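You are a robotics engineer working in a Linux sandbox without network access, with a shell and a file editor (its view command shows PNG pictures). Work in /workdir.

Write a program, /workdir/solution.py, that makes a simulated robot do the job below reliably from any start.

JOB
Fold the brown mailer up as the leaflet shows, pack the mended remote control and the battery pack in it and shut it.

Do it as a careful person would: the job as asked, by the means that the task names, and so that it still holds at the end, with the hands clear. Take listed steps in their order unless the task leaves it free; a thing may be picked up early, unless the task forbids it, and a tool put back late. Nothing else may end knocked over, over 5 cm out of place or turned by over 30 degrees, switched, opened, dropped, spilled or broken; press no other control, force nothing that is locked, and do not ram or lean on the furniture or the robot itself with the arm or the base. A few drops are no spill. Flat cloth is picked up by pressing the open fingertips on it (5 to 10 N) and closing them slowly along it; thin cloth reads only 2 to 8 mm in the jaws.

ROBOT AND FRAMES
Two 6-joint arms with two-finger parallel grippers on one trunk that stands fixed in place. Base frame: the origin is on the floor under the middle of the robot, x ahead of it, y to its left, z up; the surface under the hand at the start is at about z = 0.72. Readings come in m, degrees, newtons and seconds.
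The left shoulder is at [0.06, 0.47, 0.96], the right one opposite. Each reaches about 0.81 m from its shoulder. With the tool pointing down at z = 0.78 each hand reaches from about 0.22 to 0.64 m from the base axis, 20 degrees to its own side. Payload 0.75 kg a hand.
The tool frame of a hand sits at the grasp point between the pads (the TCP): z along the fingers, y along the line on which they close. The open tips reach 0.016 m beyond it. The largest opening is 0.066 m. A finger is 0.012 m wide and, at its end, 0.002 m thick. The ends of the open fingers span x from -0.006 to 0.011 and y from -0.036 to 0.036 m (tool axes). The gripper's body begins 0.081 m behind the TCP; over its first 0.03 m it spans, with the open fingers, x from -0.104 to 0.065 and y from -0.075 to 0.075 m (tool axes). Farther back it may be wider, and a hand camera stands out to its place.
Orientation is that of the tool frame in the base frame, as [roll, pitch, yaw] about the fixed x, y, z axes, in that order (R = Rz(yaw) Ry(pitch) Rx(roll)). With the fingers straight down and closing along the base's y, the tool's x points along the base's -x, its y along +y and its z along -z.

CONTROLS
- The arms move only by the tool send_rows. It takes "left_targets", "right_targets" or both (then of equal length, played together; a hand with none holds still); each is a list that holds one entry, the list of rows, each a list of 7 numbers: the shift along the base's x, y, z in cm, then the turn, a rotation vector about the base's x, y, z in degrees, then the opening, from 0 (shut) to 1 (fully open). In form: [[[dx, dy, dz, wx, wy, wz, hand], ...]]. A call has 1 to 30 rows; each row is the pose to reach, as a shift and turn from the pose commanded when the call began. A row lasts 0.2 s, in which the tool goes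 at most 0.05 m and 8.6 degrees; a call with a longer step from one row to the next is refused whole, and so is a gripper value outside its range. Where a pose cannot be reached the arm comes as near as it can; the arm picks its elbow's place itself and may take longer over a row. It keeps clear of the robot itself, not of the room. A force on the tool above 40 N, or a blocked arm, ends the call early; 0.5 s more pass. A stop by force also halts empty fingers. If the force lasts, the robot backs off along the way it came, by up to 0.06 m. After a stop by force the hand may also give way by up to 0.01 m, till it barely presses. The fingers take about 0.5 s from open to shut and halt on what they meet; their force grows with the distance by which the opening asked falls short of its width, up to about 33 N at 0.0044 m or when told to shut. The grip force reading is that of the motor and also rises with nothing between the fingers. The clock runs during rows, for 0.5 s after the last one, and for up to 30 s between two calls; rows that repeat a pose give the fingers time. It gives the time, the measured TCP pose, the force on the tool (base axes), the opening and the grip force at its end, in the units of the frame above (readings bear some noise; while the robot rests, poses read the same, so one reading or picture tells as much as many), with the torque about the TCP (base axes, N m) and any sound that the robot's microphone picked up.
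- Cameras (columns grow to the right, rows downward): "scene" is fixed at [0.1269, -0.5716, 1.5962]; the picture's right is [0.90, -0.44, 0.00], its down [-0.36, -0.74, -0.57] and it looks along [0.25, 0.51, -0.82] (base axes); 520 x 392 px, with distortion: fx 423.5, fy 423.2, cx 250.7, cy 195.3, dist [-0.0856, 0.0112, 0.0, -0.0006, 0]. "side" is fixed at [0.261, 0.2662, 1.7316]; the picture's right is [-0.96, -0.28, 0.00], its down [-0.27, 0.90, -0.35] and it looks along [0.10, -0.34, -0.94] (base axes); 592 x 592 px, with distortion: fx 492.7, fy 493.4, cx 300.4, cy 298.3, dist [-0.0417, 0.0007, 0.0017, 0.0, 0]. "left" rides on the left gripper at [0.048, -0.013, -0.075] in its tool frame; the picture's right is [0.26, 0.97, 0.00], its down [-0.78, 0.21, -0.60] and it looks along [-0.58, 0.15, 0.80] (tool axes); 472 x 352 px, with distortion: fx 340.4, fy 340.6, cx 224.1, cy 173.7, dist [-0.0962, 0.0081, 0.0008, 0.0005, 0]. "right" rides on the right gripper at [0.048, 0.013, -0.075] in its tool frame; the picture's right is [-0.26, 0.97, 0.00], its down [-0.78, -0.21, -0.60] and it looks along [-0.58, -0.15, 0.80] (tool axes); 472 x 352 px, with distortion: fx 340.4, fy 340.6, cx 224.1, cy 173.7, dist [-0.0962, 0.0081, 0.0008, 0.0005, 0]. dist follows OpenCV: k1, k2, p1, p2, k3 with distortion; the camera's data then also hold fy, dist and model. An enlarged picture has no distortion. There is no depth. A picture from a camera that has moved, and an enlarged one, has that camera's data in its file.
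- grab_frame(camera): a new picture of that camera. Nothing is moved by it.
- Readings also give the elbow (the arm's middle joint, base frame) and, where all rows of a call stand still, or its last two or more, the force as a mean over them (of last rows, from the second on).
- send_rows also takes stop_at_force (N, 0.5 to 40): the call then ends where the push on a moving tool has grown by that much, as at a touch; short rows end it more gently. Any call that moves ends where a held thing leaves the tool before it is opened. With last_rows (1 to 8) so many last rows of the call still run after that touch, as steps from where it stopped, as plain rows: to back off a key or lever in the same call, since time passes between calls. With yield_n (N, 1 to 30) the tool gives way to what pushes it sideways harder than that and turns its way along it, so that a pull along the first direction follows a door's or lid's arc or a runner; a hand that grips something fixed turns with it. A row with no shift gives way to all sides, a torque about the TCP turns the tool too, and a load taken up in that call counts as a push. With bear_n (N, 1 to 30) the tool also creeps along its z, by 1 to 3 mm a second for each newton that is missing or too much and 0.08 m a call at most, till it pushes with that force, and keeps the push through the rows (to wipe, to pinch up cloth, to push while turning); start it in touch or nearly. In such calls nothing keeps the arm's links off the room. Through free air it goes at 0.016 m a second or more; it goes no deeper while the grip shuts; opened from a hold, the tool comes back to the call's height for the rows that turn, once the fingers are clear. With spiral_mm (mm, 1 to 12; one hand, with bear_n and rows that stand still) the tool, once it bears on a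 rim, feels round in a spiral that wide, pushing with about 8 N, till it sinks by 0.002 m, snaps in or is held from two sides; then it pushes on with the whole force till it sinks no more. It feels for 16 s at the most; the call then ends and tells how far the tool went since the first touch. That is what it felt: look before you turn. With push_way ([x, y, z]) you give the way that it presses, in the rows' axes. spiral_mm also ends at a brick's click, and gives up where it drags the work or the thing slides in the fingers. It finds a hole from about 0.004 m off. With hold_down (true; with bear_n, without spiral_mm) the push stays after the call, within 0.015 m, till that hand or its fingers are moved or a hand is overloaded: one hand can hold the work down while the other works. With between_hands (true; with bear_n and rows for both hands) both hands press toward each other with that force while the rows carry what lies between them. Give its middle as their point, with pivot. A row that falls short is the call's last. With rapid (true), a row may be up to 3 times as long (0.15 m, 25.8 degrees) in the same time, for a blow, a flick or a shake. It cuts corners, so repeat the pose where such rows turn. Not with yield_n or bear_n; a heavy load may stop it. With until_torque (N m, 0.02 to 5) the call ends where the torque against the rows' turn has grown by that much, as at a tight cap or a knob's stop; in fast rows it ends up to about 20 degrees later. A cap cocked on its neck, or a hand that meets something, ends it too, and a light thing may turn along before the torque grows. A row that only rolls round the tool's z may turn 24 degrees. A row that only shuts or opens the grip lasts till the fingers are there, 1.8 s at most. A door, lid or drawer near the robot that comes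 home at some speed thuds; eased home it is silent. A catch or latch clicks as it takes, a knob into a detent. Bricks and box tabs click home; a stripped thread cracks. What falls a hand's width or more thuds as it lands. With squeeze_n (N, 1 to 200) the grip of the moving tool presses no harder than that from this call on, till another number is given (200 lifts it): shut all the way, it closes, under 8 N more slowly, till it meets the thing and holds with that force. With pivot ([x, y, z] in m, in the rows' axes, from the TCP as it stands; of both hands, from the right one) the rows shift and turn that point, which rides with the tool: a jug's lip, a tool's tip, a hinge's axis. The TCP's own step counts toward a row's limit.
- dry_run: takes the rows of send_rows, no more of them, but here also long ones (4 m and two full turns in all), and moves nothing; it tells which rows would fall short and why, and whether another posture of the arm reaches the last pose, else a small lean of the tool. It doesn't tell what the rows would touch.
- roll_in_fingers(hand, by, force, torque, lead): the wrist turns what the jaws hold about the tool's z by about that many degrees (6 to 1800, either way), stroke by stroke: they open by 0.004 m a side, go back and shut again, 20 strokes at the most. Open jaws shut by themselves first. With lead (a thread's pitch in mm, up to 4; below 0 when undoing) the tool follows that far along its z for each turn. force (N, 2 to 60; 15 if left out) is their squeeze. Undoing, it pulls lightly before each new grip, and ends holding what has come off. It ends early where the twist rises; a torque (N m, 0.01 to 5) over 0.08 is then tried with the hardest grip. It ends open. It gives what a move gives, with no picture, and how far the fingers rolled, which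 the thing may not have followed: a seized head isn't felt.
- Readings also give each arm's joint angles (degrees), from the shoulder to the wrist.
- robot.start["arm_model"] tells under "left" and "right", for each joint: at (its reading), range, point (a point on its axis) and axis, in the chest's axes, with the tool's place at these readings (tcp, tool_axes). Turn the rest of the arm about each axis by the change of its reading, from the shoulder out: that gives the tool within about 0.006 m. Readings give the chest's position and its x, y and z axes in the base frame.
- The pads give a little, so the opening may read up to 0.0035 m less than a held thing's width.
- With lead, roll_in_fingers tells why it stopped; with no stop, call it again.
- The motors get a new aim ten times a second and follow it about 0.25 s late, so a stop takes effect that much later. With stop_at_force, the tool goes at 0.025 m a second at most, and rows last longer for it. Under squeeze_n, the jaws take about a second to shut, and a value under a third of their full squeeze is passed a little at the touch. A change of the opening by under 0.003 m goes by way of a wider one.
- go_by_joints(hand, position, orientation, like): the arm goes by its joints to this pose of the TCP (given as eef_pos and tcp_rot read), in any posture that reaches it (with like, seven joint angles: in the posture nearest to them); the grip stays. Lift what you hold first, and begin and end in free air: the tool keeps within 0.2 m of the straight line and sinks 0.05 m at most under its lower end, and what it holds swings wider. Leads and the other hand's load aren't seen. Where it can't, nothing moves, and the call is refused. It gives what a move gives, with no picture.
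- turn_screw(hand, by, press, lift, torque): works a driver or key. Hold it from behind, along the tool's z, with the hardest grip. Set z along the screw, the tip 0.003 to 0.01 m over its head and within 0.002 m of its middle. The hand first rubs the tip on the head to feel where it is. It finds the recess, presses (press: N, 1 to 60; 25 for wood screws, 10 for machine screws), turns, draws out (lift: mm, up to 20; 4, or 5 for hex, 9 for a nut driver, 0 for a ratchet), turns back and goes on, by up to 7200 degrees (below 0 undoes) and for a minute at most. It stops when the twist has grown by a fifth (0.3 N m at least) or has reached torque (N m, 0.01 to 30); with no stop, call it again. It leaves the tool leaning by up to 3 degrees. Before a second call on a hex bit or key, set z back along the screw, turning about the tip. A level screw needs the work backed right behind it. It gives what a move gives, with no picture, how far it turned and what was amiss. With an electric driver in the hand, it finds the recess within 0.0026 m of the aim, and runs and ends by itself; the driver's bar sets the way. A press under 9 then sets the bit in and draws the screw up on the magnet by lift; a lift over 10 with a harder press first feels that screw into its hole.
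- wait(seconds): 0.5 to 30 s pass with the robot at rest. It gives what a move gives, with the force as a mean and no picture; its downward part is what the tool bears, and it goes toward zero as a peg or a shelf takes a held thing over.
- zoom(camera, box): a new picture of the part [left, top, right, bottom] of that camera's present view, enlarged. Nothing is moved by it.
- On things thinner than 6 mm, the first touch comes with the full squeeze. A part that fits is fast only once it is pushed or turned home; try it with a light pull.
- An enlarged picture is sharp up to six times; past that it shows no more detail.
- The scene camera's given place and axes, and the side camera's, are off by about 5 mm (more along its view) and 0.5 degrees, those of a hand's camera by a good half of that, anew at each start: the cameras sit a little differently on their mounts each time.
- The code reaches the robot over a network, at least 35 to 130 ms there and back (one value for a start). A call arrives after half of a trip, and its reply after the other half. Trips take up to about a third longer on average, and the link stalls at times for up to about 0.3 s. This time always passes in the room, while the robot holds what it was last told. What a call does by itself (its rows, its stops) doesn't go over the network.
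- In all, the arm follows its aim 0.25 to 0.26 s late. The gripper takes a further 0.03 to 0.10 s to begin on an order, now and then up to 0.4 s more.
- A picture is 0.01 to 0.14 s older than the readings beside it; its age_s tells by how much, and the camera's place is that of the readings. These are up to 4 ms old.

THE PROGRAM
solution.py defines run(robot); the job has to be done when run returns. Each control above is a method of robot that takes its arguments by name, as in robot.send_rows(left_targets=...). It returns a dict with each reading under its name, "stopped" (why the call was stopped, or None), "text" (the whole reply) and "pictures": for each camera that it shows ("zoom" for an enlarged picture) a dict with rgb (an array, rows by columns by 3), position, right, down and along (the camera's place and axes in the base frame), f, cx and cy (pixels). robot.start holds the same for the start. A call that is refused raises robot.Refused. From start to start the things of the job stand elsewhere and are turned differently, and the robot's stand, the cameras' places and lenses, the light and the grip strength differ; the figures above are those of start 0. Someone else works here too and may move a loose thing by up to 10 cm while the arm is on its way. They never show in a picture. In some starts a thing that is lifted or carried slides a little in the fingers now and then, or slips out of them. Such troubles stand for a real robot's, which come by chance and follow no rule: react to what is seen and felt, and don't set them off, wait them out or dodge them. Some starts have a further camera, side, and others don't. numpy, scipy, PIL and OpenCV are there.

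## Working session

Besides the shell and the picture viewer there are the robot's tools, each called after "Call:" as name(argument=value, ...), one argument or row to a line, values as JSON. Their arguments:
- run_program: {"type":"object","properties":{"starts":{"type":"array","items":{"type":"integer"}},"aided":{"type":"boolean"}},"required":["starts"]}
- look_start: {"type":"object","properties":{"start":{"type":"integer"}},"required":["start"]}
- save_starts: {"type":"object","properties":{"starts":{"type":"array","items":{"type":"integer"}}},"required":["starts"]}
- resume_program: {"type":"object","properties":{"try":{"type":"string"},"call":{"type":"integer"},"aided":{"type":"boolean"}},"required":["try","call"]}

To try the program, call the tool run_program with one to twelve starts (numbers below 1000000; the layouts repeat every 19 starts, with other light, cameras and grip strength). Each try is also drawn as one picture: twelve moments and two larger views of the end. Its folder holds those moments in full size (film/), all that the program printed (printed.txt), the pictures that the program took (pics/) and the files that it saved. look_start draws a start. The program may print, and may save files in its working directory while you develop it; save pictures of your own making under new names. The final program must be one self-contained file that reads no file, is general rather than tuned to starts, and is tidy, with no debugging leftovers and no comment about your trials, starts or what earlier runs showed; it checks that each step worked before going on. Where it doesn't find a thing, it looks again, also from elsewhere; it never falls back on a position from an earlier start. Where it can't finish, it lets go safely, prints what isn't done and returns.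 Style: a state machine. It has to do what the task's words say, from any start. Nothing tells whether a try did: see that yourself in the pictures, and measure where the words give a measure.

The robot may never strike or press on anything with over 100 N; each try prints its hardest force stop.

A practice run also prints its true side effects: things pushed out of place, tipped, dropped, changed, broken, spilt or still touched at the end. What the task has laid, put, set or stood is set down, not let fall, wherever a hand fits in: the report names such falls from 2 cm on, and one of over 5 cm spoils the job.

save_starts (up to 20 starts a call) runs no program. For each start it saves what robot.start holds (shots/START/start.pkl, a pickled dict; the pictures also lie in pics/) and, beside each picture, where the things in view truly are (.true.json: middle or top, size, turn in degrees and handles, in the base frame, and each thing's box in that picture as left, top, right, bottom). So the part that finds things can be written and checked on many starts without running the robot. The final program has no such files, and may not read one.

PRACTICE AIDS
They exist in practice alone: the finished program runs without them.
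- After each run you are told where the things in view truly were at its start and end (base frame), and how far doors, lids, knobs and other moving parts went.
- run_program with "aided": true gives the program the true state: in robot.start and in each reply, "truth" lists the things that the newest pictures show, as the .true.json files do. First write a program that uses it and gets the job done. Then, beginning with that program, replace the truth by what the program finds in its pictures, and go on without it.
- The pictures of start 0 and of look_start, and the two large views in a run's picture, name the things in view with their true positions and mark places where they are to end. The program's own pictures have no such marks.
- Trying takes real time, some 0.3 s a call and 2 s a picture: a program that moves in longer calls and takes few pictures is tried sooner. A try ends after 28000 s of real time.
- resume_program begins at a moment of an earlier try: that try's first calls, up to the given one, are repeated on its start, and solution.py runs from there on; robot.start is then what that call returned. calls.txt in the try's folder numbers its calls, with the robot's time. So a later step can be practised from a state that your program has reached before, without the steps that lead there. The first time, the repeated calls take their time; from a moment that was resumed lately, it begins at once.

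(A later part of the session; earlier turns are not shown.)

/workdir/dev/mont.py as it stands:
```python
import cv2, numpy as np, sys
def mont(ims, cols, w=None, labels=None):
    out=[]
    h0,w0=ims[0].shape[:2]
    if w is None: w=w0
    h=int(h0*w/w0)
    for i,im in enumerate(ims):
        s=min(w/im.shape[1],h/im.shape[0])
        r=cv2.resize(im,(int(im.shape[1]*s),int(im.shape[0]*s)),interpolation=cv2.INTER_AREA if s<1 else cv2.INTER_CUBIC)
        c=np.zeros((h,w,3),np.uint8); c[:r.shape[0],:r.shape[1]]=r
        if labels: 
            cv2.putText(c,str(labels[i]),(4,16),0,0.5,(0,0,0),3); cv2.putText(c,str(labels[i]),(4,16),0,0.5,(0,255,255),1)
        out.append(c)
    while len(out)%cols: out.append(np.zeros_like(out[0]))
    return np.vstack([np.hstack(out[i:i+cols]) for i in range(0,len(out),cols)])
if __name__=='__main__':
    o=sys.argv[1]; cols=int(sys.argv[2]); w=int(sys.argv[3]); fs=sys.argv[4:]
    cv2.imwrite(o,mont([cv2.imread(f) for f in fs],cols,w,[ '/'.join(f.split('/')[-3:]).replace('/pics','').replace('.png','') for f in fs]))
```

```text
truly, parts that move: brown mailer left outer wall turns from 90 (shut) to 0 (open) degrees: -0 at the start, -0.3 to 90.4 on the way, 89.6 at the end; brown mailer front wall turns from 90 (shut) to 0 (open) degrees: 0 at the start, 0 to 145.3 on the way, 88.1 at the end; brown mailer back wall turns from 90 (shut) to 0 (open) degrees: -0 at the start, -0 to 91.3 on the way, 91.3 at the end; brown mailer left front ear turns from 90 (shut) to 0 (open) degrees: -0 at the start, -24.9 to 150.5 on the way, 89.5 at the end; brown mailer left back ear turns from 90 (shut) to 0 (open) degrees: 0 at the start, -5.8 to 150 on the way, 89.5 at the end; brown mailer left wall top turns from 90 (shut) to 0 (open) degrees: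 0 at the start, 0 to 87.2 on the way, 86.5 at the end; brown mailer right lid wing turns from 90 (shut) to 0 (open) degrees: 0 at the start, -3 to 154.6 on the way, 90.9 at the end; brown mailer left inner wall turns from 90 (shut) to 0 (open) degrees: 0 at the start, -1 to 100.3 on the way, 92.8 at the end
The mailer is folded, packed and shut.

start 59: the program ran to its end; ended at 789 s after 381 calls; force stops 0; side effects: none; picture: runs/100_start59/film.png
truly, at the start (base frame, m): brown mailer middle [0.326, 0.012, 0.721], turned -55.0 degrees; mended remote control middle [0.248, -0.323, 0.728], turned -93.0 degrees; brown mailer inside top [0.329, 0.014, 0.723], turned -55.0 degrees; battery pack middle [0.473, -0.335, 0.728], turned -110.0 degrees; brown mailer back wall middle [0.399, 0.064, 0.721], turned to -0.0 degrees (shut 90.0, open 0.0); brown mailer front wall middle [0.253, -0.04, 0.721], turned to 0.0 degrees (shut 90.0, open 0.0); brown mailer right outer wall middle [0.401, -0.093, 0.721], turned to -0.0 degrees (shut 90.0, open 0.0); brown mailer right back ear middle [0.468, -0.036, 0.721], turned to 0.0 degrees (shut 90.0, open 0.0); brown mailer left outer wall middle [0.251, 0.117, 0.721], turned to -0.0 degrees (shut 90.0, open 0.0); brown mailer left back ear middle [0.327, 0.162, 0.721], turned to 0.0 degrees (shut 90.0, open 0.0); brown mailer lid middle [0.47, 0.115, 0.721], turned to -0.0 degrees (shut 90.0, open 0.0); brown mailer right wall top middle [0.42, -0.121, 0.721], turned to 0.0 degrees (shut 90.0, open 0.0); brown mailer right front ear middle [0.324, -0.138, 0.721], turned to -0.0 degrees (shut 90.0, open 0.0); brown mailer left front ear middle [0.184, 0.059, 0.721], turned to -0.0 degrees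 (shut 90.0, open 0.0); brown mailer left wall top middle [0.231, 0.145, 0.721], turned to 0.0 degrees (shut 90.0, open 0.0); brown mailer right lid wing middle [0.535, 0.026, 0.721], turned to 0.0 degrees (shut 90.0, open 0.0)
truly, at the end (base frame, m): brown mailer middle [0.366, -0.002, 0.721], turned -89.0 degrees; mended remote control middle [0.357, -0.003, 0.731], turned -179.0 degrees; brown mailer inside top [0.37, -0.002, 0.723], turned -89.0 degrees; battery pack middle [0.402, -0.002, 0.731], turned 91.0 degrees; brown mailer left wall top middle [0.365, 0.093, 0.783], turned to 81.6 degrees (shut 90.0, open 0.0); brown mailer right wall top middle [0.367, -0.097, 0.783], turned to 80.0 degrees (shut 90.0, open 0.0); brown mailer right front ear middle [0.334, -0.098, 0.752], turned to 89.5 degrees (shut 90.0, open 0.0); brown mailer left outer wall middle [0.365, 0.096, 0.752], turned to 89.6 degrees (shut 90.0, open 0.0); brown mailer left front ear middle [0.331, 0.093, 0.752], turned to 89.5 degrees (shut 90.0, open 0.0); brown mailer left lid wing middle [0.366, 0.083, 0.758], turned to 93.6 degrees (shut 90.0, open 0.0); brown mailer left inner wall middle [0.365, 0.089, 0.753], turned to 97.6 degrees (shut 90.0, open 0.0); brown mailer right outer wall middle [0.367, -0.101, 0.752], turned to 89.6 degrees (shut 90.0, open 0.0); brown mailer right lid wing middle [0.368, -0.089, 0.758], turned to 91.3 degrees (shut 90.0, open 0.0); brown mailer right inner wall middle [0.367, -0.094, 0.754], turned to 99.2 degrees (shut 90.0, open 0.0); brown mailer left back ear middle [0.397, 0.093, 0.75], turned to 89.5 degrees (shut 90.0, open 0.0); brown mailer right back ear middle [0.4, -0.097, 0.75], turned to 89.5 degrees (shut 90.0, open 0.0)
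truly, parts that move: brown mailer back wall turns from 90 (shut) to 0 (open) degrees: -0 at the start, -0 to 91.3 on the way, 91.3 at the end; brown mailer front wall turns from 90 (shut) to 0 (open) degrees: 0 at the start, 0 to 144.2 on the way, 88 at the end; brown mailer right outer wall turns from 90 (shut) to 0 (open) degrees: -0 at the start, -0.2 to 90.5 on the way, 89.6 at the end; brown mailer right back ear turns from 90 (shut) to 0 (open) degrees: 0 at the start, -1.2 to 151.8 on the way, 89.5 at the end; brown mailer left outer wall turns from 90 (shut) to 0 (open) degrees: -0 at the start, -0.2 to 90.4 on the way, 89.6 at the end; brown mailer left back ear turns from 90 (shut) to 0 (open) degrees: 0 at the start, -5.8 to 151.7 on the way, 89.5 at the end; brown mailer lid turns from 90 (shut) to 0 (open) degrees: -0 at the start, -0.2 to 91.1 on the way, 91.1 at the end; brown mailer right wall top turns from 90 (shut) to 0 (open) degrees: 0 at the start, 0 to 84.7 on the way, 80 at the end
The mailer is folded, packed and shut.

start 60: the program ran to its end; ended at 723 s after 324 calls; force stops 0; side effects: none; picture: runs/100_start60/film.png
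truly, at the start (base frame, m): brown mailer middle [0.323, 0.057, 0.721], turned -66.0 degrees; mended remote control middle [0.32, -0.329, 0.728], turned -111.0 degrees; brown mailer inside top [0.327, 0.058, 0.723], turned -66.0 degrees; battery pack middle [0.447, -0.333, 0.728], turned -88.0 degrees; brown mailer back wall middle [0.405, 0.092, 0.721], turned to -0.0 degrees (shut 90.0, open 0.0); brown mailer right outer wall middle [0.374, -0.062, 0.721], turned to -0.0 degrees (shut 90.0, open 0.0); brown mailer right inner wall middle [0.401, -0.123, 0.721], turned to 0.0 degrees (shut 90.0, open 0.0); brown mailer front wall middle [0.241, 0.021, 0.721], turned to 0.0 degrees (shut 90.0, open 0.0); brown mailer right back ear middle [0.452, -0.019, 0.721], turned to 0.0 degrees (shut 90.0, open 0.0); brown mailer right wall top middle [0.388, -0.093, 0.721], turned to 0.0 degrees (shut 90.0, open 0.0); brown mailer right front ear middle [0.291, -0.09, 0.721], turned to -0.0 degrees (shut 90.0, open 0.0); brown mailer left outer wall middle [0.271, 0.175, 0.721], turned to -0.0 degrees (shut 90.0, open 0.0); brown mailer lid middle [0.486, 0.128, 0.721], turned to -0.0 degrees (shut 90.0, open 0.0); brown mailer left back ear middle [0.355, 0.203, 0.721], turned to 0.0 degrees (shut 90.0, open 0.0); brown mailer left front ear middle [0.194, 0.132, 0.721], turned to -0.0 degrees (shut 90.0, open 0.0); brown mailer right lid wing middle [0.53, 0.028, 0.721], turned to 0.0 degrees (shut 90.0, open 0.0)
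truly, at the end (base frame, m): brown mailer middle [0.37, -0.001, 0.721], turned -88.0 degrees; mended remote control middle [0.358, 0.0, 0.731], turned -179.0 degrees; brown mailer inside top [0.374, -0.001, 0.723], turned -88.0 degrees; brown mailer left wall top middle [0.366, 0.094, 0.783], turned to 82.3 degrees (shut 90.0, open 0.0); brown mailer right wall top middle [0.373, -0.096, 0.783], turned to 81.2 degrees (shut 90.0, open 0.0); brown mailer left outer wall middle [0.366, 0.098, 0.752], turned to 89.6 degrees (shut 90.0, open 0.0); brown mailer left front ear middle [0.333, 0.093, 0.751], turned to 89.5 degrees (shut 90.0, open 0.0); brown mailer left lid wing middle [0.368, 0.087, 0.758], turned to 89.6 degrees (shut 90.0, open 0.0); brown mailer right front ear middle [0.34, -0.097, 0.751], turned to 89.5 degrees (shut 90.0, open 0.0); brown mailer left inner wall middle [0.366, 0.091, 0.753], turned to 97.0 degrees (shut 90.0, open 0.0); brown mailer left back ear middle [0.399, 0.096, 0.751], turned to 89.5 degrees (shut 90.0, open 0.0); brown mailer right outer wall middle [0.373, -0.099, 0.752], turned to 89.6 degrees (shut 90.0, open 0.0); brown mailer right lid wing middle [0.375, -0.086, 0.758], turned to 93.2 degrees (shut 90.0, open 0.0); brown mailer right inner wall middle [0.373, -0.092, 0.754], turned to 98.0 degrees (shut 90.0, open 0.0); brown mailer right back ear middle [0.406, -0.095, 0.751], turned to 89.5 degrees (shut 90.0, open 0.0); brown mailer lid middle [0.371, -0.001, 0.78], turned to 92.4 degrees (shut 90.0, open 0.0)
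truly, parts that move: brown mailer back wall turns from 90 (shut) to 0 (open) degrees: -0 at the start, -0 to 89.9 on the way, 89.9 at the end; brown mailer right outer wall turns from 90 (shut) to 0 (open) degrees: -0 at the start, -0.3 to 90.4 on the way, 89.6 at the end; brown mailer right inner wall turns from 90 (shut) to 0 (open) degrees: 0 at the start, -1 to 103 on the way, 98 at the end; brown mailer front wall turns from 90 (shut) to 0 (open) degrees: 0 at the start, 0 to 147.6 on the way, 88.4 at the end; brown mailer right back ear turns from 90 (shut) to 0 (open) degrees: 0 at the start, -1.3 to 154.6 on the way, 89.5 at the end; brown mailer right wall top turns from 90 (shut) to 0 (open) degrees: 0 at the start, 0 to 87.8 on the way, 81.2 at the end; brown mailer right front ear turns from 90 (shut) to 0 (open) degrees: -0 at the start, -30.5 to 149.2 on the way, 89.5 at the end; brown mailer left outer wall turns from 90 (shut) to 0 (open) degrees: -0 at the start, -0.3 to 90.4 on the way, 89.6 at the end
The mailer is folded, packed and shut.

start 63: the program ran to its end; ended at 749 s after 338 calls; force stops 0; side effects: none; picture: runs/100_start63/film.png
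truly, at the start (base frame, m): brown mailer middle [0.311, 0.039, 0.721], turned -126.0 degrees; mended remote control middle [0.312, -0.314, 0.728], turned -109.0 degrees; brown mailer inside top [0.314, 0.037, 0.723], turned -126.0 degrees; battery pack middle [0.468, -0.324, 0.728], turned -97.0 degrees; brown mailer right lid wing middle [0.392, -0.154, 0.721], turned to 0.0 degrees (shut 90.0, open 0.0); brown mailer right outer wall middle [0.236, -0.066, 0.721], turned to -0.0 degrees (shut 90.0, open 0.0); brown mailer back wall middle [0.384, -0.013, 0.721], turned to -0.0 degrees (shut 90.0, open 0.0); brown mailer front wall middle [0.238, 0.091, 0.721], turned to 0.0 degrees (shut 90.0, open 0.0); brown mailer right back ear middle [0.312, -0.11, 0.721], turned to 0.0 degrees (shut 90.0, open 0.0); brown mailer right front ear middle [0.168, -0.008, 0.721], turned to -0.0 degrees (shut 90.0, open 0.0); brown mailer right wall top middle [0.216, -0.093, 0.721], turned to 0.0 degrees (shut 90.0, open 0.0); brown mailer tuck flap middle [0.523, -0.113, 0.721], turned to -0.0 degrees (shut 90.0, open 0.0); brown mailer right inner wall middle [0.196, -0.12, 0.721], turned to 0.0 degrees (shut 90.0, open 0.0); brown mailer left outer wall middle [0.386, 0.144, 0.721], turned to -0.0 degrees (shut 90.0, open 0.0); brown mailer lid middle [0.455, -0.064, 0.721], turned to -0.0 degrees (shut 90.0, open 0.0); brown mailer left back ear middle [0.453, 0.087, 0.721], turned to 0.0 degrees (shut 90.0, open 0.0)
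truly, at the end (base frame, m): brown mailer middle [0.378, -0.001, 0.721], turned -90.0 degrees; mended remote control middle [0.366, 0.0, 0.731], turned -179.0 degrees; battery pack middle [0.41, -0.001, 0.731], turned 89.0 degrees; brown mailer left wall top middle [0.378, 0.094, 0.783], turned to 82.9 degrees (shut 90.0, open 0.0); brown mailer right wall top middle [0.378, -0.097, 0.783], turned to 80.5 degrees (shut 90.0, open 0.0); brown mailer left front ear middle [0.344, 0.094, 0.752], turned to 89.5 degrees (shut 90.0, open 0.0); brown mailer left outer wall middle [0.378, 0.097, 0.752], turned to 89.6 degrees (shut 90.0, open 0.0); brown mailer left lid wing middle [0.378, 0.084, 0.758], turned to 93.3 degrees (shut 90.0, open 0.0); brown mailer right front ear middle [0.345, -0.097, 0.752], turned to 89.5 degrees (shut 90.0, open 0.0); brown mailer left inner wall middle [0.378, 0.09, 0.753], turned to 96.4 degrees (shut 90.0, open 0.0); brown mailer right outer wall middle [0.378, -0.1, 0.752], turned to 89.6 degrees (shut 90.0, open 0.0); brown mailer left back ear middle [0.41, 0.094, 0.75], turned to 89.5 degrees (shut 90.0, open 0.0); brown mailer right lid wing middle [0.379, -0.087, 0.758], turned to 92.8 degrees (shut 90.0, open 0.0); brown mailer right inner wall middle [0.378, -0.093, 0.754], turned to 98.7 degrees (shut 90.0, open 0.0); brown mailer right back ear middle [0.411, -0.096, 0.75], turned to 89.5 degrees (shut 90.0, open 0.0); brown mailer lid middle [0.378, -0.001, 0.78], turned to 91.0 degrees (shut 90.0, open 0.0)
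truly, parts that move: brown mailer right lid wing turns from 90 (shut) to 0 (open) degrees: 0 at the start, -3.3 to 159.2 on the way, 92.8 at the end; brown mailer right outer wall turns from 90 (shut) to 0 (open) degrees: -0 at the start, -0.2 to 90.4 on the way, 89.6 at the end; brown mailer back wall turns from 90 (shut) to 0 (open) degrees: -0 at the start, -0 to 91.3 on the way, 91.3 at the end; brown mailer front wall turns from 90 (shut) to 0 (open) degrees: 0 at the start, 0 to 143.8 on the way, 87.9 at the end; brown mailer right back ear turns from 90 (shut) to 0 (open) degrees: 0 at the start, -1.2 to 151.3 on the way, 89.5 at the end; brown mailer right front ear turns from 90 (shut) to 0 (open) degrees: -0 at the start, -20.6 to 150.5 on the way, 89.5 at the end; brown mailer right wall top turns from 90 (shut) to 0 (open) degrees: 0 at the start, 0 to 84.5 on the way, 80.5 at the end; brown mailer tuck flap turns from 90 (shut) to 0 (open) degrees: -0 at the start, -0 to 124.9 on the way, 88.5 at the end
The mailer is folded, packed and shut.

start 64: the program ran to its end; ended at 814 s after 370 calls; force stops 0; side effects: none; picture: runs/100_start64/film.png
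truly, at the start (base frame, m): brown mailer middle [0.295, 0.055, 0.721], turned -86.0 degrees; mended remote control middle [0.278, -0.357, 0.728], turned -94.0 degrees; brown mailer inside top [0.299, 0.055, 0.723], turned -86.0 degrees; battery pack middle [0.424, -0.351, 0.728], turned -101.0 degrees; brown mailer back wall middle [0.384, 0.061, 0.721], turned to -0.0 degrees (shut 90.0, open 0.0); brown mailer right back ear middle [0.391, -0.06, 0.721], turned to 0.0 degrees (shut 90.0, open 0.0); brown mailer right outer wall middle [0.303, -0.074, 0.721], turned to -0.0 degrees (shut 90.0, open 0.0); brown mailer lid middle [0.472, 0.066, 0.721], turned to -0.0 degrees (shut 90.0, open 0.0); brown mailer front wall middle [0.206, 0.049, 0.721], turned to 0.0 degrees (shut 90.0, open 0.0); brown mailer right wall top middle [0.305, -0.107, 0.721], turned to 0.0 degrees (shut 90.0, open 0.0); brown mailer right inner wall middle [0.307, -0.141, 0.721], turned to 0.0 degrees (shut 90.0, open 0.0); brown mailer right lid wing middle [0.48, -0.043, 0.721], turned to 0.0 degrees (shut 90.0, open 0.0); brown mailer left back ear middle [0.375, 0.182, 0.721], turned to 0.0 degrees (shut 90.0, open 0.0); brown mailer right front ear middle [0.215, -0.071, 0.721], turned to -0.0 degrees (shut 90.0, open 0.0); brown mailer left outer wall middle [0.287, 0.184, 0.721], turned to -0.0 degrees (shut 90.0, open 0.0); brown mailer left lid wing middle [0.466, 0.176, 0.721], turned to 0.0 degrees (shut 90.0, open 0.0)
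truly, at the end (base frame, m): brown mailer middle [0.344, -0.005, 0.721], turned -89.0 degrees; mended remote control middle [0.334, -0.007, 0.731], turned 178.0 degrees; brown mailer inside top [0.348, -0.005, 0.723], turned -89.0 degrees; battery pack middle [0.377, -0.005, 0.731], turned 90.0 degrees; brown mailer right wall top middle [0.345, -0.1, 0.782], turned to 92.7 degrees (shut 90.0, open 0.0); brown mailer left wall top middle [0.343, 0.09, 0.783], turned to 82.9 degrees (shut 90.0, open 0.0); brown mailer right lid wing middle [0.343, -0.09, 0.764], turned to 93.8 degrees (shut 90.0, open 0.0); brown mailer right front ear middle [0.311, -0.1, 0.752], turned to 89.5 degrees (shut 90.0, open 0.0); brown mailer left lid wing middle [0.341, 0.082, 0.764], turned to 91.8 degrees (shut 90.0, open 0.0); brown mailer right outer wall middle [0.345, -0.103, 0.752], turned to 89.6 degrees (shut 90.0, open 0.0); brown mailer right inner wall middle [0.345, -0.096, 0.752], turned to 86.7 degrees (shut 90.0, open 0.0); brown mailer left outer wall middle [0.343, 0.094, 0.752], turned to 89.6 degrees (shut 90.0, open 0.0); brown mailer left front ear middle [0.31, 0.09, 0.752], turned to 89.5 degrees (shut 90.0, open 0.0); brown mailer left inner wall middle [0.343, 0.087, 0.753], turned to 96.3 degrees (shut 90.0, open 0.0); brown mailer left back ear middle [0.376, 0.091, 0.75], turned to 89.5 degrees (shut 90.0, open 0.0); brown mailer right back ear middle [0.377, -0.1, 0.75], turned to 89.5 degrees (shut 90.0, open 0.0)
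truly, parts that move: brown mailer back wall turns from 90 (shut) to 0 (open) degrees: -0 at the start, -0 to 91.3 on the way, 91.3 at the end; brown mailer right back ear turns from 90 (shut) to 0 (open) degrees: 0 at the start, -1.2 to 154.4 on the way, 89.5 at the end; brown mailer right outer wall turns from 90 (shut) to 0 (open) degrees: -0 at the start, -0.2 to 90.4 on the way, 89.6 at the end; brown mailer lid turns from 90 (shut) to 0 (open) degrees: -0 at the start, -0.6 to 91.1 on the way, 84.6 at the end; brown mailer front wall turns from 90 (shut) to 0 (open) degrees: 0 at the start, 0 to 144.1 on the way, 88.2 at the end; brown mailer right wall top turns from 90 (shut) to 0 (open) degrees: 0 at the start, 0 to 93.7 on the way, 92.7 at the end; brown mailer right inner wall turns from 90 (shut) to 0 (open) degrees: 0 at the start, -1.2 to 109.4 on the way, 86.7 at the end; brown mailer right lid wing turns from 90 (shut) to 0 (open) degrees: 0 at the start, -1.3 to 160.4 on the way, 93.8 at the end
The mailer is folded, packed and shut.

start 66: the program ran to its end; ended at 845 s after 371 calls; force stops 1, the hardest at 40 N; side effects: none; picture: runs/100_start66/film.png
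truly, at the start (base frame, m): brown mailer middle [0.344, 0.085, 0.721], turned -70.0 degrees; mended remote control middle [0.303, -0.315, 0.728], turned -121.0 degrees; brown mailer inside top [0.348, 0.086, 0.723], turned -70.0 degrees; battery pack middle [0.49, -0.317, 0.728], turned -109.0 degrees; brown mailer front wall middle [0.26, 0.055, 0.721], turned to 0.0 degrees (shut 90.0, open 0.0); brown mailer back wall middle [0.428, 0.116, 0.721], turned to -0.0 degrees (shut 90.0, open 0.0); brown mailer right outer wall middle [0.388, -0.036, 0.721], turned to -0.0 degrees (shut 90.0, open 0.0); brown mailer right front ear middle [0.302, -0.059, 0.721], turned to -0.0 degrees (shut 90.0, open 0.0); brown mailer right back ear middle [0.468, 0.001, 0.721], turned to 0.0 degrees (shut 90.0, open 0.0); brown mailer right wall top middle [0.399, -0.068, 0.721], turned to 0.0 degrees (shut 90.0, open 0.0); brown mailer left outer wall middle [0.3, 0.207, 0.721], turned to -0.0 degrees (shut 90.0, open 0.0); brown mailer left front ear middle [0.22, 0.169, 0.721], turned to -0.0 degrees (shut 90.0, open 0.0); brown mailer right inner wall middle [0.41, -0.099, 0.721], turned to 0.0 degrees (shut 90.0, open 0.0); brown mailer left back ear middle [0.386, 0.229, 0.721], turned to 0.0 degrees (shut 90.0, open 0.0); brown mailer lid middle [0.511, 0.145, 0.721], turned to -0.0 degrees (shut 90.0, open 0.0); brown mailer left wall top middle [0.289, 0.238, 0.721], turned to 0.0 degrees (shut 90.0, open 0.0)
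truly, at the end (base frame, m): brown mailer middle [0.359, -0.001, 0.721], turned -87.0 degrees; mended remote control middle [0.345, -0.001, 0.731], turned -177.0 degrees; brown mailer inside top [0.363, -0.001, 0.723], turned -87.0 degrees; battery pack middle [0.391, -0.001, 0.731], turned 93.0 degrees; brown mailer left wall top middle [0.353, 0.094, 0.783], turned to 82.7 degrees (shut 90.0, open 0.0); brown mailer right wall top middle [0.364, -0.096, 0.783], turned to 80.7 degrees (shut 90.0, open 0.0); brown mailer right front ear middle [0.331, -0.098, 0.751], turned to 89.5 degrees (shut 90.0, open 0.0); brown mailer left outer wall middle [0.353, 0.097, 0.752], turned to 89.6 degrees (shut 90.0, open 0.0); brown mailer left lid wing middle [0.354, 0.084, 0.758], turned to 93.7 degrees (shut 90.0, open 0.0); brown mailer left front ear middle [0.32, 0.092, 0.751], turned to 89.5 degrees (shut 90.0, open 0.0); brown mailer left inner wall middle [0.354, 0.09, 0.753], turned to 96.6 degrees (shut 90.0, open 0.0); brown mailer right outer wall middle [0.364, -0.1, 0.752], turned to 89.6 degrees (shut 90.0, open 0.0); brown mailer right lid wing middle [0.364, -0.087, 0.758], turned to 93.8 degrees (shut 90.0, open 0.0); brown mailer right inner wall middle [0.364, -0.093, 0.754], turned to 98.6 degrees (shut 90.0, open 0.0); brown mailer left back ear middle [0.386, 0.095, 0.75], turned to 89.5 degrees (shut 90.0, open 0.0); brown mailer right back ear middle [0.396, -0.095, 0.75], turned to 89.5 degrees (shut 90.0, open 0.0)
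truly, parts that move: brown mailer front wall turns from 90 (shut) to 0 (open) degrees: 0 at the start, 0 to 143 on the way, 89.1 at the end; brown mailer back wall turns from 90 (shut) to 0 (open) degrees: -0 at the start, -0 to 91.3 on the way, 91.3 at the end; brown mailer right outer wall turns from 90 (shut) to 0 (open) degrees: -0 at the start, -0.3 to 90.4 on the way, 89.6 at the end; brown mailer right front ear turns from 90 (shut) to 0 (open) degrees: -0 at the start, -18.5 to 148.8 on the way, 89.5 at the end; brown mailer right back ear turns from 90 (shut) to 0 (open) degrees: 0 at the start, -1.3 to 150.7 on the way, 89.5 at the end; brown mailer right wall top turns from 90 (shut) to 0 (open) degrees: 0 at the start, 0 to 85 on the way, 80.7 at the end; brown mailer left outer wall turns from 90 (shut) to 0 (open) degrees: -0 at the start, -0.3 to 90.4 on the way, 89.6 at the end; brown mailer left front ear turns from 90 (shut) to 0 (open) degrees: -0 at the start, -18.5 to 150.1 on the way, 89.5 at the end
front wall: stopped in row 4 (left hand): the force on the tool passed its limit at 40 N (the readings are from after the stop); the commanded pose is now the measured one
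The mailer is folded, packed and shut.

start 70: the program ran to its end; ended at 782 s after 381 calls; force stops 0; side effects: none; picture: runs/100_start70/film.png
truly, at the start (base frame, m): brown mailer middle [0.298, 0.064, 0.721], turned -64.0 degrees; mended remote control middle [0.314, -0.312, 0.728], turned -87.0 degrees; brown mailer inside top [0.302, 0.066, 0.723], turned -64.0 degrees; battery pack middle [0.427, -0.321, 0.728], turned -62.0 degrees; brown mailer back wall middle [0.379, 0.103, 0.721], turned to -0.0 degrees (shut 90.0, open 0.0); brown mailer right back ear middle [0.431, -0.007, 0.721], turned to 0.0 degrees (shut 90.0, open 0.0); brown mailer lid middle [0.458, 0.141, 0.721], turned to -0.0 degrees (shut 90.0, open 0.0); brown mailer right outer wall middle [0.355, -0.052, 0.721], turned to -0.0 degrees (shut 90.0, open 0.0); brown mailer left back ear middle [0.325, 0.211, 0.721], turned to 0.0 degrees (shut 90.0, open 0.0); brown mailer front wall middle [0.218, 0.025, 0.721], turned to 0.0 degrees (shut 90.0, open 0.0); brown mailer left outer wall middle [0.242, 0.18, 0.721], turned to -0.0 degrees (shut 90.0, open 0.0); brown mailer right wall top middle [0.37, -0.083, 0.721], turned to 0.0 degrees (shut 90.0, open 0.0); brown mailer right lid wing middle [0.507, 0.043, 0.721], turned to 0.0 degrees (shut 90.0, open 0.0); brown mailer left lid wing middle [0.411, 0.24, 0.721], turned to 0.0 degrees (shut 90.0, open 0.0); brown mailer left wall top middle [0.227, 0.21, 0.721], turned to 0.0 degrees (shut 90.0, open 0.0); brown mailer right front ear middle [0.272, -0.084, 0.721], turned to -0.0 degrees (shut 90.0, open 0.0)
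truly, at the end (base frame, m): brown mailer middle [0.367, 0.0, 0.721], turned -89.0 degrees; mended remote control middle [0.352, 0.0, 0.731], turned -177.0 degrees; brown mailer inside top [0.371, 0.0, 0.723], turned -89.0 degrees; battery pack middle [0.4, 0.0, 0.731], turned 92.0 degrees; brown mailer left wall top middle [0.365, 0.095, 0.783], turned to 83.3 degrees (shut 90.0, open 0.0); brown mailer right wall top middle [0.369, -0.096, 0.783], turned to 80.4 degrees (shut 90.0, open 0.0); brown mailer left outer wall middle [0.365, 0.098, 0.752], turned to 89.6 degrees (shut 90.0, open 0.0); brown mailer left lid wing middle [0.365, 0.086, 0.758], turned to 92.5 degrees (shut 90.0, open 0.0); brown mailer left inner wall middle [0.365, 0.091, 0.753], turned to 96.0 degrees (shut 90.0, open 0.0); brown mailer right front ear middle [0.335, -0.096, 0.752], turned to 89.5 degrees (shut 90.0, open 0.0); brown mailer left back ear middle [0.397, 0.095, 0.75], turned to 89.5 degrees (shut 90.0, open 0.0); brown mailer right outer wall middle [0.369, -0.099, 0.752], turned to 89.6 degrees (shut 90.0, open 0.0); brown mailer right lid wing middle [0.369, -0.087, 0.758], turned to 89.8 degrees (shut 90.0, open 0.0); brown mailer right inner wall middle [0.368, -0.092, 0.754], turned to 98.9 degrees (shut 90.0, open 0.0); brown mailer right back ear middle [0.401, -0.095, 0.75], turned to 89.5 degrees (shut 90.0, open 0.0); brown mailer lid middle [0.367, 0.0, 0.78], turned to 91.0 degrees (shut 90.0, open 0.0)
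truly, parts that move: brown mailer back wall turns from 90 (shut) to 0 (open) degrees: -0 at the start, -0 to 92.3 on the way, 91.3 at the end; brown mailer right back ear turns from 90 (shut) to 0 (open) degrees: 0 at the start, -1.2 to 144 on the way, 89.5 at the end; brown mailer lid turns from 90 (shut) to 0 (open) degrees: -0 at the start, -1.7 to 91.1 on the way, 91 at the end; brown mailer right outer wall turns from 90 (shut) to 0 (open) degrees: -0 at the start, -0.3 to 90.4 on the way, 89.6 at the end; brown mailer left back ear turns from 90 (shut) to 0 (open) degrees: 0 at the start, -12.4 to 142.6 on the way, 89.5 at the end; brown mailer front wall turns from 90 (shut) to 0 (open) degrees: 0 at the start, 0 to 146.6 on the way, 87.7 at the end; brown mailer left outer wall turns from 90 (shut) to 0 (open) degrees: -0 at the start, -0.3 to 90.4 on the way, 89.6 at the end; brown mailer right wall top turns from 90 (shut) to 0 (open) degrees: 0 at the start, 0 to 81.4 on the way, 80.4 at the end
The mailer is folded, packed and shut.

start 72: the program ran to its end; ended at 855 s after 426 calls; force stops 0; side effects: none; picture: runs/100_start72/film.png
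truly, at the start (base frame, m): brown mailer middle [0.31, 0.04, 0.721], turned -105.0 degrees; mended remote control middle [0.258, -0.32, 0.728], turned -84.0 degrees; brown mailer inside top [0.314, 0.039, 0.723], turned -105.0 degrees; battery pack middle [0.487, -0.385, 0.728], turned -76.0 degrees; brown mailer back wall middle [0.397, 0.017, 0.721], turned to -0.0 degrees (shut 90.0, open 0.0); brown mailer left outer wall middle [0.344, 0.165, 0.721], turned to -0.0 degrees (shut 90.0, open 0.0); brown mailer left back ear middle [0.427, 0.134, 0.721], turned to 0.0 degrees (shut 90.0, open 0.0); brown mailer front wall middle [0.224, 0.064, 0.721], turned to 0.0 degrees (shut 90.0, open 0.0); brown mailer lid middle [0.481, -0.007, 0.721], turned to -0.0 degrees (shut 90.0, open 0.0); brown mailer left wall top middle [0.353, 0.197, 0.721], turned to 0.0 degrees (shut 90.0, open 0.0); brown mailer right back ear middle [0.363, -0.1, 0.721], turned to 0.0 degrees (shut 90.0, open 0.0); brown mailer right outer wall middle [0.276, -0.084, 0.721], turned to -0.0 degrees (shut 90.0, open 0.0); brown mailer left front ear middle [0.257, 0.181, 0.721], turned to -0.0 degrees (shut 90.0, open 0.0); brown mailer left lid wing middle [0.511, 0.099, 0.721], turned to 0.0 degrees (shut 90.0, open 0.0); brown mailer left inner wall middle [0.362, 0.23, 0.721], turned to 0.0 degrees (shut 90.0, open 0.0); brown mailer right wall top middle [0.267, -0.117, 0.721], turned to 0.0 degrees (shut 90.0, open 0.0)
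truly, at the end (base frame, m): brown mailer middle [0.376, -0.001, 0.721], turned -86.0 degrees; mended remote control middle [0.37, -0.001, 0.731], turned -176.0 degrees; brown mailer inside top [0.38, -0.001, 0.723], turned -86.0 degrees; battery pack middle [0.408, 0.004, 0.731], turned 94.0 degrees; brown mailer left wall top middle [0.37, 0.094, 0.783], turned to 82.1 degrees (shut 90.0, open 0.0); brown mailer right wall top middle [0.382, -0.096, 0.783], turned to 80.4 degrees (shut 90.0, open 0.0); brown mailer right front ear middle [0.349, -0.098, 0.752], turned to 89.5 degrees (shut 90.0, open 0.0); brown mailer left outer wall middle [0.369, 0.097, 0.752], turned to 89.6 degrees (shut 90.0, open 0.0); brown mailer left front ear middle [0.336, 0.092, 0.752], turned to 89.5 degrees (shut 90.0, open 0.0); brown mailer left lid wing middle [0.374, 0.084, 0.758], turned to 93.8 degrees (shut 90.0, open 0.0); brown mailer left inner wall middle [0.37, 0.09, 0.753], turned to 97.2 degrees (shut 90.0, open 0.0); brown mailer left back ear middle [0.403, 0.096, 0.751], turned to 89.5 degrees (shut 90.0, open 0.0); brown mailer right outer wall middle [0.383, -0.099, 0.752], turned to 89.6 degrees (shut 90.0, open 0.0); brown mailer right inner wall middle [0.382, -0.092, 0.754], turned to 98.8 degrees (shut 90.0, open 0.0); brown mailer right lid wing middle [0.385, -0.087, 0.758], turned to 92.3 degrees (shut 90.0, open 0.0); brown mailer right back ear middle [0.416, -0.094, 0.751], turned to 89.5 degrees (shut 90.0, open 0.0)
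truly, parts that move: brown mailer back wall turns from 90 (shut) to 0 (open) degrees: -0 at the start, -0 to 88.2 on the way, 88.2 at the end; brown mailer left outer wall turns from 90 (shut) to 0 (open) degrees: -0 at the start, -0.4 to 90.4 on the way, 89.6 at the end; brown mailer left back ear turns from 90 (shut) to 0 (open) degrees: 0 at the start, -6.4 to 149.5 on the way, 89.5 at the end; brown mailer front wall turns from 90 (shut) to 0 (open) degrees: 0 at the start, 0 to 142.8 on the way, 88.2 at the end; brown mailer lid turns from 90 (shut) to 0 (open) degrees: -0 at the start, -0 to 94.1 on the way, 94.1 at the end; brown mailer left wall top turns from 90 (shut) to 0 (open) degrees: 0 at the start, 0 to 87.8 on the way, 82.1 at the end; brown mailer right back ear turns from 90 (shut) to 0 (open) degrees: 0 at the start, -1.2 to 153.3 on the way, 89.5 at the end; brown mailer right outer wall turns from 90 (shut) to 0 (open) degrees: -0 at the start, -0.2 to 90.4 on the way, 89.6 at the end
The mailer is folded, packed and shut.

start 73: the program ran to its end; ended at 797 s after 358 calls; force stops 0; side effects: none; picture: runs/100_start73/film.png
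truly, at the start (base frame, m): brown mailer middle [0.294, 0.036, 0.721], turned -110.0 degrees; mended remote control middle [0.301, -0.346, 0.728], turned -66.0 degrees; brown mailer inside top [0.298, 0.035, 0.723], turned -110.0 degrees; battery pack middle [0.474, -0.387, 0.728], turned -115.0 degrees; brown mailer front wall middle [0.21, 0.067, 0.721], turned to 0.0 degrees (shut 90.0, open 0.0); brown mailer back wall middle [0.378, 0.005, 0.721], turned to -0.0 degrees (shut 90.0, open 0.0); brown mailer right lid wing middle [0.424, -0.128, 0.721], turned to 0.0 degrees (shut 90.0, open 0.0); brown mailer right outer wall middle [0.25, -0.085, 0.721], turned to -0.0 degrees (shut 90.0, open 0.0); brown mailer left outer wall middle [0.339, 0.157, 0.721], turned to -0.0 degrees (shut 90.0, open 0.0); brown mailer right front ear middle [0.17, -0.047, 0.721], turned to -0.0 degrees (shut 90.0, open 0.0); brown mailer left front ear middle [0.253, 0.18, 0.721], turned to -0.0 degrees (shut 90.0, open 0.0); brown mailer right back ear middle [0.335, -0.108, 0.721], turned to 0.0 degrees (shut 90.0, open 0.0); brown mailer left back ear middle [0.419, 0.119, 0.721], turned to 0.0 degrees (shut 90.0, open 0.0); brown mailer right wall top middle [0.238, -0.117, 0.721], turned to 0.0 degrees (shut 90.0, open 0.0); brown mailer left wall top middle [0.35, 0.189, 0.721], turned to 0.0 degrees (shut 90.0, open 0.0); brown mailer lid middle [0.461, -0.025, 0.721], turned to -0.0 degrees (shut 90.0, open 0.0)
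truly, at the end (base frame, m): brown mailer middle [0.36, 0.0, 0.721], turned -91.0 degrees; mended remote control middle [0.349, 0.004, 0.731], turned 177.0 degrees; brown mailer inside top [0.364, 0.0, 0.723], turned -91.0 degrees; battery pack middle [0.396, -0.001, 0.731], turned 87.0 degrees; brown mailer left wall top middle [0.361, 0.095, 0.783], turned to 81.3 degrees (shut 90.0, open 0.0); brown mailer right wall top middle [0.358, -0.095, 0.783], turned to 79.1 degrees (shut 90.0, open 0.0); brown mailer left lid wing middle [0.36, 0.087, 0.762], turned to 91.4 degrees (shut 90.0, open 0.0); brown mailer right front ear middle [0.323, -0.094, 0.752], turned to 89.5 degrees (shut 90.0, open 0.0); brown mailer left front ear middle [0.327, 0.096, 0.752], turned to 89.5 degrees (shut 90.0, open 0.0); brown mailer left outer wall middle [0.362, 0.099, 0.752], turned to 89.6 degrees (shut 90.0, open 0.0); brown mailer right lid wing middle [0.356, -0.087, 0.762], turned to 89.4 degrees (shut 90.0, open 0.0); brown mailer left inner wall middle [0.361, 0.092, 0.754], turned to 98.0 degrees (shut 90.0, open 0.0); brown mailer right outer wall middle [0.358, -0.098, 0.752], turned to 89.6 degrees (shut 90.0, open 0.0); brown mailer right inner wall middle [0.358, -0.091, 0.754], turned to 100.1 degrees (shut 90.0, open 0.0); brown mailer left back ear middle [0.394, 0.095, 0.75], turned to 89.5 degrees (shut 90.0, open 0.0); brown mailer right back ear middle [0.39, -0.096, 0.75], turned to 89.5 degrees (shut 90.0, open 0.0)
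truly, parts that move: brown mailer front wall turns from 90 (shut) to 0 (open) degrees: 0 at the start, 0 to 144 on the way, 86.6 at the end; brown mailer back wall turns from 90 (shut) to 0 (open) degrees: -0 at the start, -0 to 91.3 on the way, 91.3 at the end; brown mailer right lid wing turns from 90 (shut) to 0 (open) degrees: 0 at the start, -7.4 to 154.6 on the way, 89.4 at the end; brown mailer right outer wall turns from 90 (shut) to 0 (open) degrees: -0 at the start, -0.2 to 90.4 on the way, 89.6 at the end; brown mailer left outer wall turns from 90 (shut) to 0 (open) degrees: -0 at the start, -0.5 to 90.4 on the way, 89.6 at the end; brown mailer right front ear turns from 90 (shut) to 0 (open) degrees: -0 at the start, -21 to 148.4 on the way, 89.5 at the end; brown mailer left front ear turns from 90 (shut) to 0 (open) degrees: -0 at the start, -21 to 145.9 on the way, 89.5 at the end; brown mailer right back ear turns from 90 (shut) to 0 (open) degrees: 0 at the start, -1.3 to 154.8 on the way, 89.5 at the end
The mailer is folded, packed and shut.

start 75: the program ran to its end; ended at 830 s after 397 calls; force stops 0; side effects: none; picture: runs/100_start75/film.png
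truly, at the start (base frame, m): brown mailer middle [0.287, 0.074, 0.721], turned -96.0 degrees; mended remote control middle [0.318, -0.318, 0.728], turned -55.0 degrees; brown mailer inside top [0.291, 0.074, 0.723], turned -96.0 degrees; battery pack middle [0.45, -0.341, 0.728], turned -64.0 degrees; brown mailer back wall middle [0.376, 0.065, 0.721], turned to -0.0 degrees (shut 90.0, open 0.0); brown mailer lid middle [0.463, 0.057, 0.721], turned to -0.0 degrees (shut 90.0, open 0.0); brown mailer right back ear middle [0.362, -0.055, 0.721], turned to 0.0 degrees (shut 90.0, open 0.0); brown mailer left back ear middle [0.386, 0.186, 0.721], turned to 0.0 degrees (shut 90.0, open 0.0); brown mailer right outer wall middle [0.274, -0.054, 0.721], turned to -0.0 degrees (shut 90.0, open 0.0); brown mailer left outer wall middle [0.299, 0.203, 0.721], turned to -0.0 degrees (shut 90.0, open 0.0); brown mailer front wall middle [0.198, 0.083, 0.721], turned to 0.0 degrees (shut 90.0, open 0.0); brown mailer right lid wing middle [0.453, -0.052, 0.721], turned to 0.0 degrees (shut 90.0, open 0.0); brown mailer left lid wing middle [0.475, 0.166, 0.721], turned to 0.0 degrees (shut 90.0, open 0.0); brown mailer right wall top middle [0.271, -0.088, 0.721], turned to 0.0 degrees (shut 90.0, open 0.0); brown mailer left wall top middle [0.303, 0.236, 0.721], turned to 0.0 degrees (shut 90.0, open 0.0); brown mailer right front ear middle [0.187, -0.038, 0.721], turned to -0.0 degrees (shut 90.0, open 0.0)
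truly, at the end (base frame, m): brown mailer middle [0.37, 0.0, 0.721], turned -88.0 degrees; mended remote control middle [0.357, 0.0, 0.731], turned -179.0 degrees; brown mailer inside top [0.374, 0.0, 0.723], turned -88.0 degrees; battery pack middle [0.396, -0.002, 0.731], turned 92.0 degrees; brown mailer left wall top middle [0.368, 0.095, 0.783], turned to 81.8 degrees (shut 90.0, open 0.0); brown mailer right wall top middle [0.373, -0.095, 0.783], turned to 79.8 degrees (shut 90.0, open 0.0); brown mailer left front ear middle [0.334, 0.094, 0.752], turned to 89.5 degrees (shut 90.0, open 0.0); brown mailer right front ear middle [0.339, -0.096, 0.752], turned to 89.5 degrees (shut 90.0, open 0.0); brown mailer left outer wall middle [0.368, 0.098, 0.752], turned to 89.6 degrees (shut 90.0, open 0.0); brown mailer left lid wing middle [0.37, 0.085, 0.758], turned to 93.8 degrees (shut 90.0, open 0.0); brown mailer left inner wall middle [0.368, 0.091, 0.753], turned to 97.4 degrees (shut 90.0, open 0.0); brown mailer right outer wall middle [0.373, -0.099, 0.752], turned to 89.6 degrees (shut 90.0, open 0.0); brown mailer left back ear middle [0.401, 0.096, 0.751], turned to 89.5 degrees (shut 90.0, open 0.0); brown mailer right lid wing middle [0.374, -0.086, 0.758], turned to 94.0 degrees (shut 90.0, open 0.0); brown mailer right inner wall middle [0.373, -0.092, 0.754], turned to 99.4 degrees (shut 90.0, open 0.0); brown mailer right back ear middle [0.406, -0.095, 0.751], turned to 89.5 degrees (shut 90.0, open 0.0)
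truly, parts that move: brown mailer back wall turns from 90 (shut) to 0 (open) degrees: -0 at the start, -0 to 89.7 on the way, 89.7 at the end; brown mailer lid turns from 90 (shut) to 0 (open) degrees: -0 at the start, -0.2 to 92.6 on the way, 92.6 at the end; brown mailer right back ear turns from 90 (shut) to 0 (open) degrees: 0 at the start, -1.2 to 152.7 on the way, 89.5 at the end; brown mailer left back ear turns from 90 (shut) to 0 (open) degrees: 0 at the start, -6.6 to 149 on the way, 89.5 at the end; brown mailer right outer wall turns from 90 (shut) to 0 (open) degrees: -0 at the start, -0.3 to 90.4 on the way, 89.6 at the end; brown mailer left outer wall turns from 90 (shut) to 0 (open) degrees: -0 at the start, -0.3 to 90.4 on the way, 89.6 at the end; brown mailer front wall turns from 90 (shut) to 0 (open) degrees: 0 at the start, 0 to 141.2 on the way, 87.6 at the end; brown mailer right lid wing turns from 90 (shut) to 0 (open) degrees: 0 at the start, -1.3 to 157.3 on the way, 94 at the end
pack: stopped in row 9 (right hand): the held thing left the tool; the commanded pose is now the measured one
The mailer is folded, packed and shut.
```

```bash
cd /workdir; for s in 64 73 58 74 60; do echo $s $(grep -E "wait|grab|joints" runs/100_start$s/calls.txt | awk '{print $1 substr($4,1,2)}' | tail -22 | tr '\n' ' '); done; F=""; for s in 64 73 58 74; do F="$F $(ls runs/100_start$s/pics/*.png | tail -4)"; done; python3 dev/mont.py view/ml.png 4 400 $F; for s in 64 73 58 57 59 60 63 66 70 72 75; do echo -n "$s "; done; nproc
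```

```text
64 261gr 263gr 274gr 275gr 286wa 290wa 295gr 296gr 310wa 317wa 322gr 323gr 336go 337go 343go 344gr 345gr 359go 364wa 367go 368gr 369gr
73 270wa 275wa 280gr 281gr 290go 293go 298wa 303wa 308go 309gr 310gr 319go 320go 328wa 331go 332gr 333gr 338gr 339gr 353wa 356gr 357gr
58 321wa 326go 327gr 328gr 337wa 342wa 347gr 348gr 354gr 355gr 366wa 371wa 376gr 377gr 388wa 393gr 394gr 405go 413wa 416go 417gr 418gr
74 411wa 416gr 417gr 432wa 439wa 444gr 445gr 460wa 463gr 464gr 478wa 481gr 482gr 495wa 498gr 499gr 513wa 516gr 517gr 532wa 535gr 536gr
60 223gr 225gr 227gr 229gr 239gr 240gr 242gr 244gr 246gr 257gr 258gr 266wa 273wa 278gr 279gr 294wa 298wa 303gr 304gr 319wa 322gr 323gr
64 73 58 57 59 60 63 66 70 72 75 2
```

View /workdir/view/ml.png

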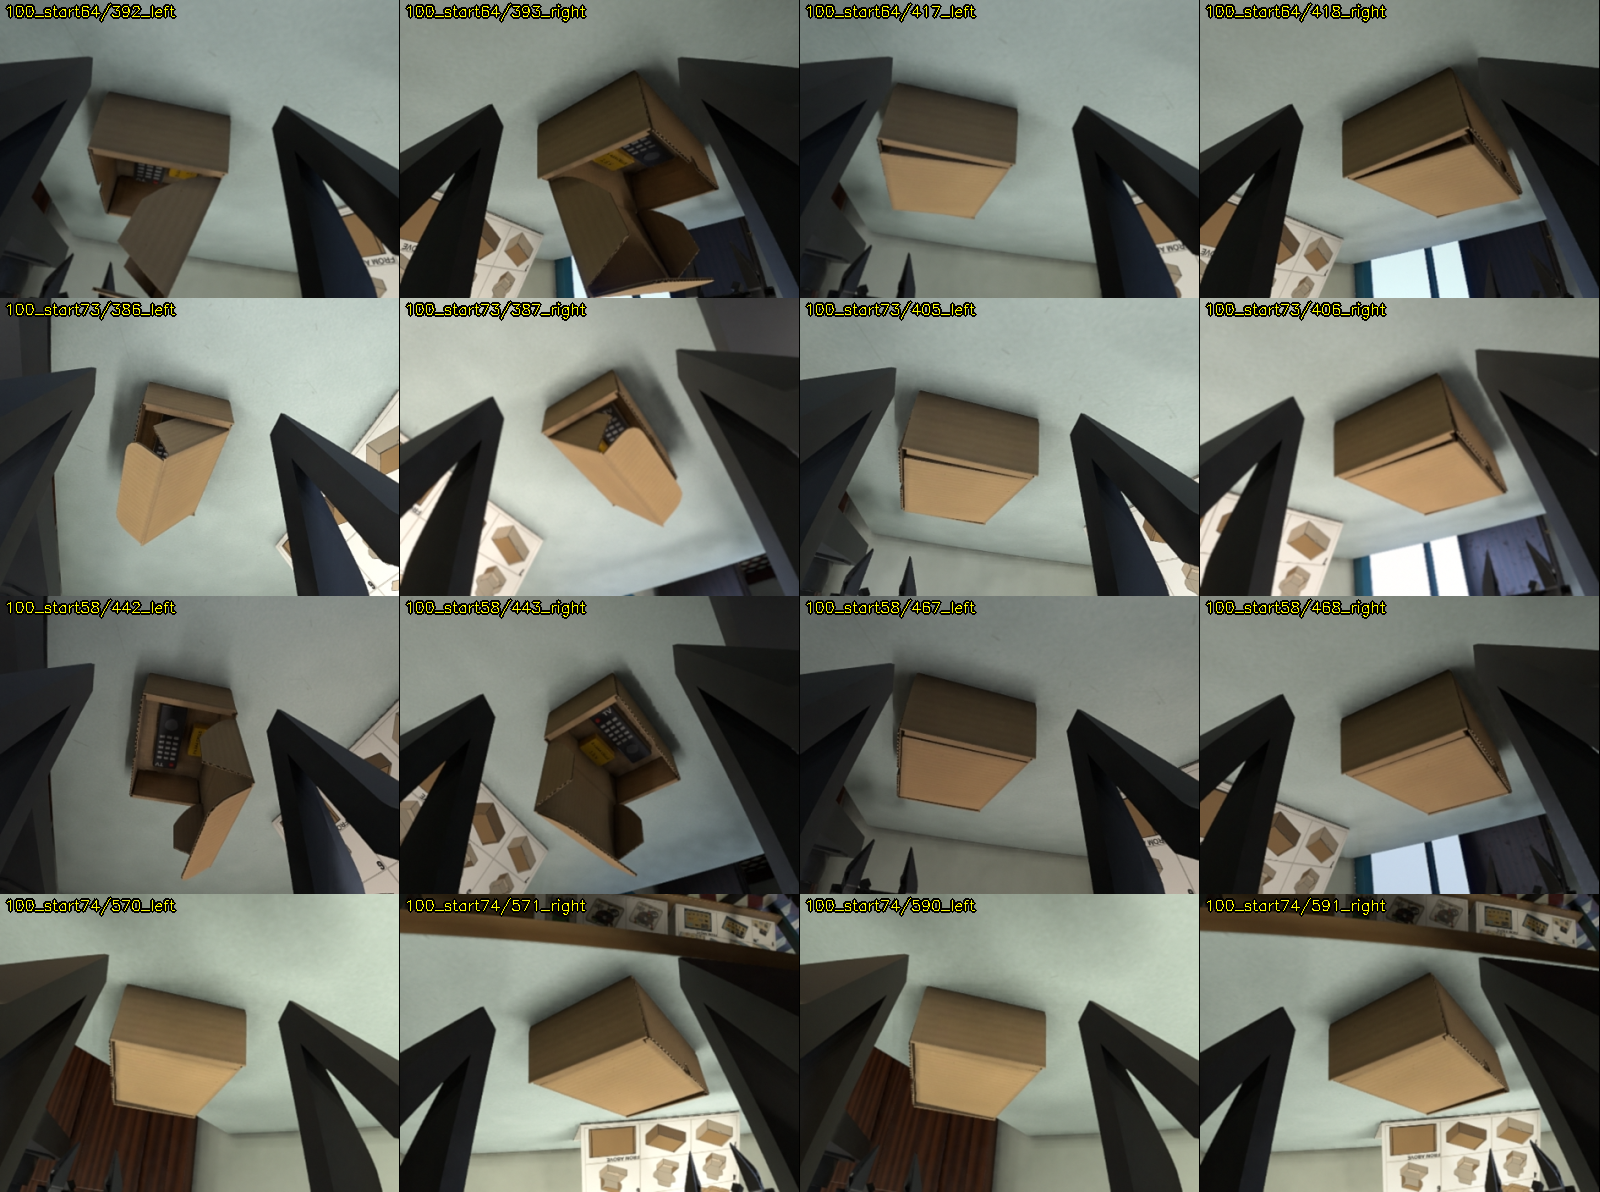

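Call:
save_starts(
  starts=[64,73,58,57,59,60,63,66,70,72,74,75],
)

```text
shots/64: start.pkl, pics/000_scene.true.json, pics/000_right.true.json, pics/000_left.true.json, pics/000_side.true.json
shots/73: start.pkl, pics/000_scene.true.json, pics/000_right.true.json, pics/000_left.true.json, pics/000_side.true.json
shots/58: start.pkl, pics/000_scene.true.json, pics/000_right.true.json, pics/000_left.true.json, pics/000_side.true.json
shots/57: start.pkl, pics/000_scene.true.json, pics/000_right.true.json, pics/000_left.true.json, pics/000_side.true.json
shots/59: start.pkl, pics/000_scene.true.json, pics/000_right.true.json, pics/000_left.true.json, pics/000_side.true.json
shots/60: start.pkl, pics/000_scene.true.json, pics/000_right.true.json, pics/000_left.true.json, pics/000_side.true.json
shots/63: start.pkl, pics/000_scene.true.json, pics/000_right.true.json, pics/000_left.true.json, pics/000_side.true.json
shots/66: start.pkl, pics/000_scene.true.json, pics/000_right.true.json, pics/000_left.true.json, pics/000_side.true.json
shots/70: start.pkl, pics/000_scene.true.json, pics/000_right.true.json, pics/000_left.true.json, pics/000_side.true.json
shots/72: start.pkl, pics/000_scene.true.json, pics/000_right.true.json, pics/000_left.true.json, pics/000_side.true.json
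shots/74: start.pkl, pics/000_scene.true.json, pics/000_right.true.json, pics/000_left.true.json, pics/000_side.true.json
shots/75: start.pkl, pics/000_scene.true.json, pics/000_right.true.json, pics/000_left.true.json, pics/000_side.true.json
```

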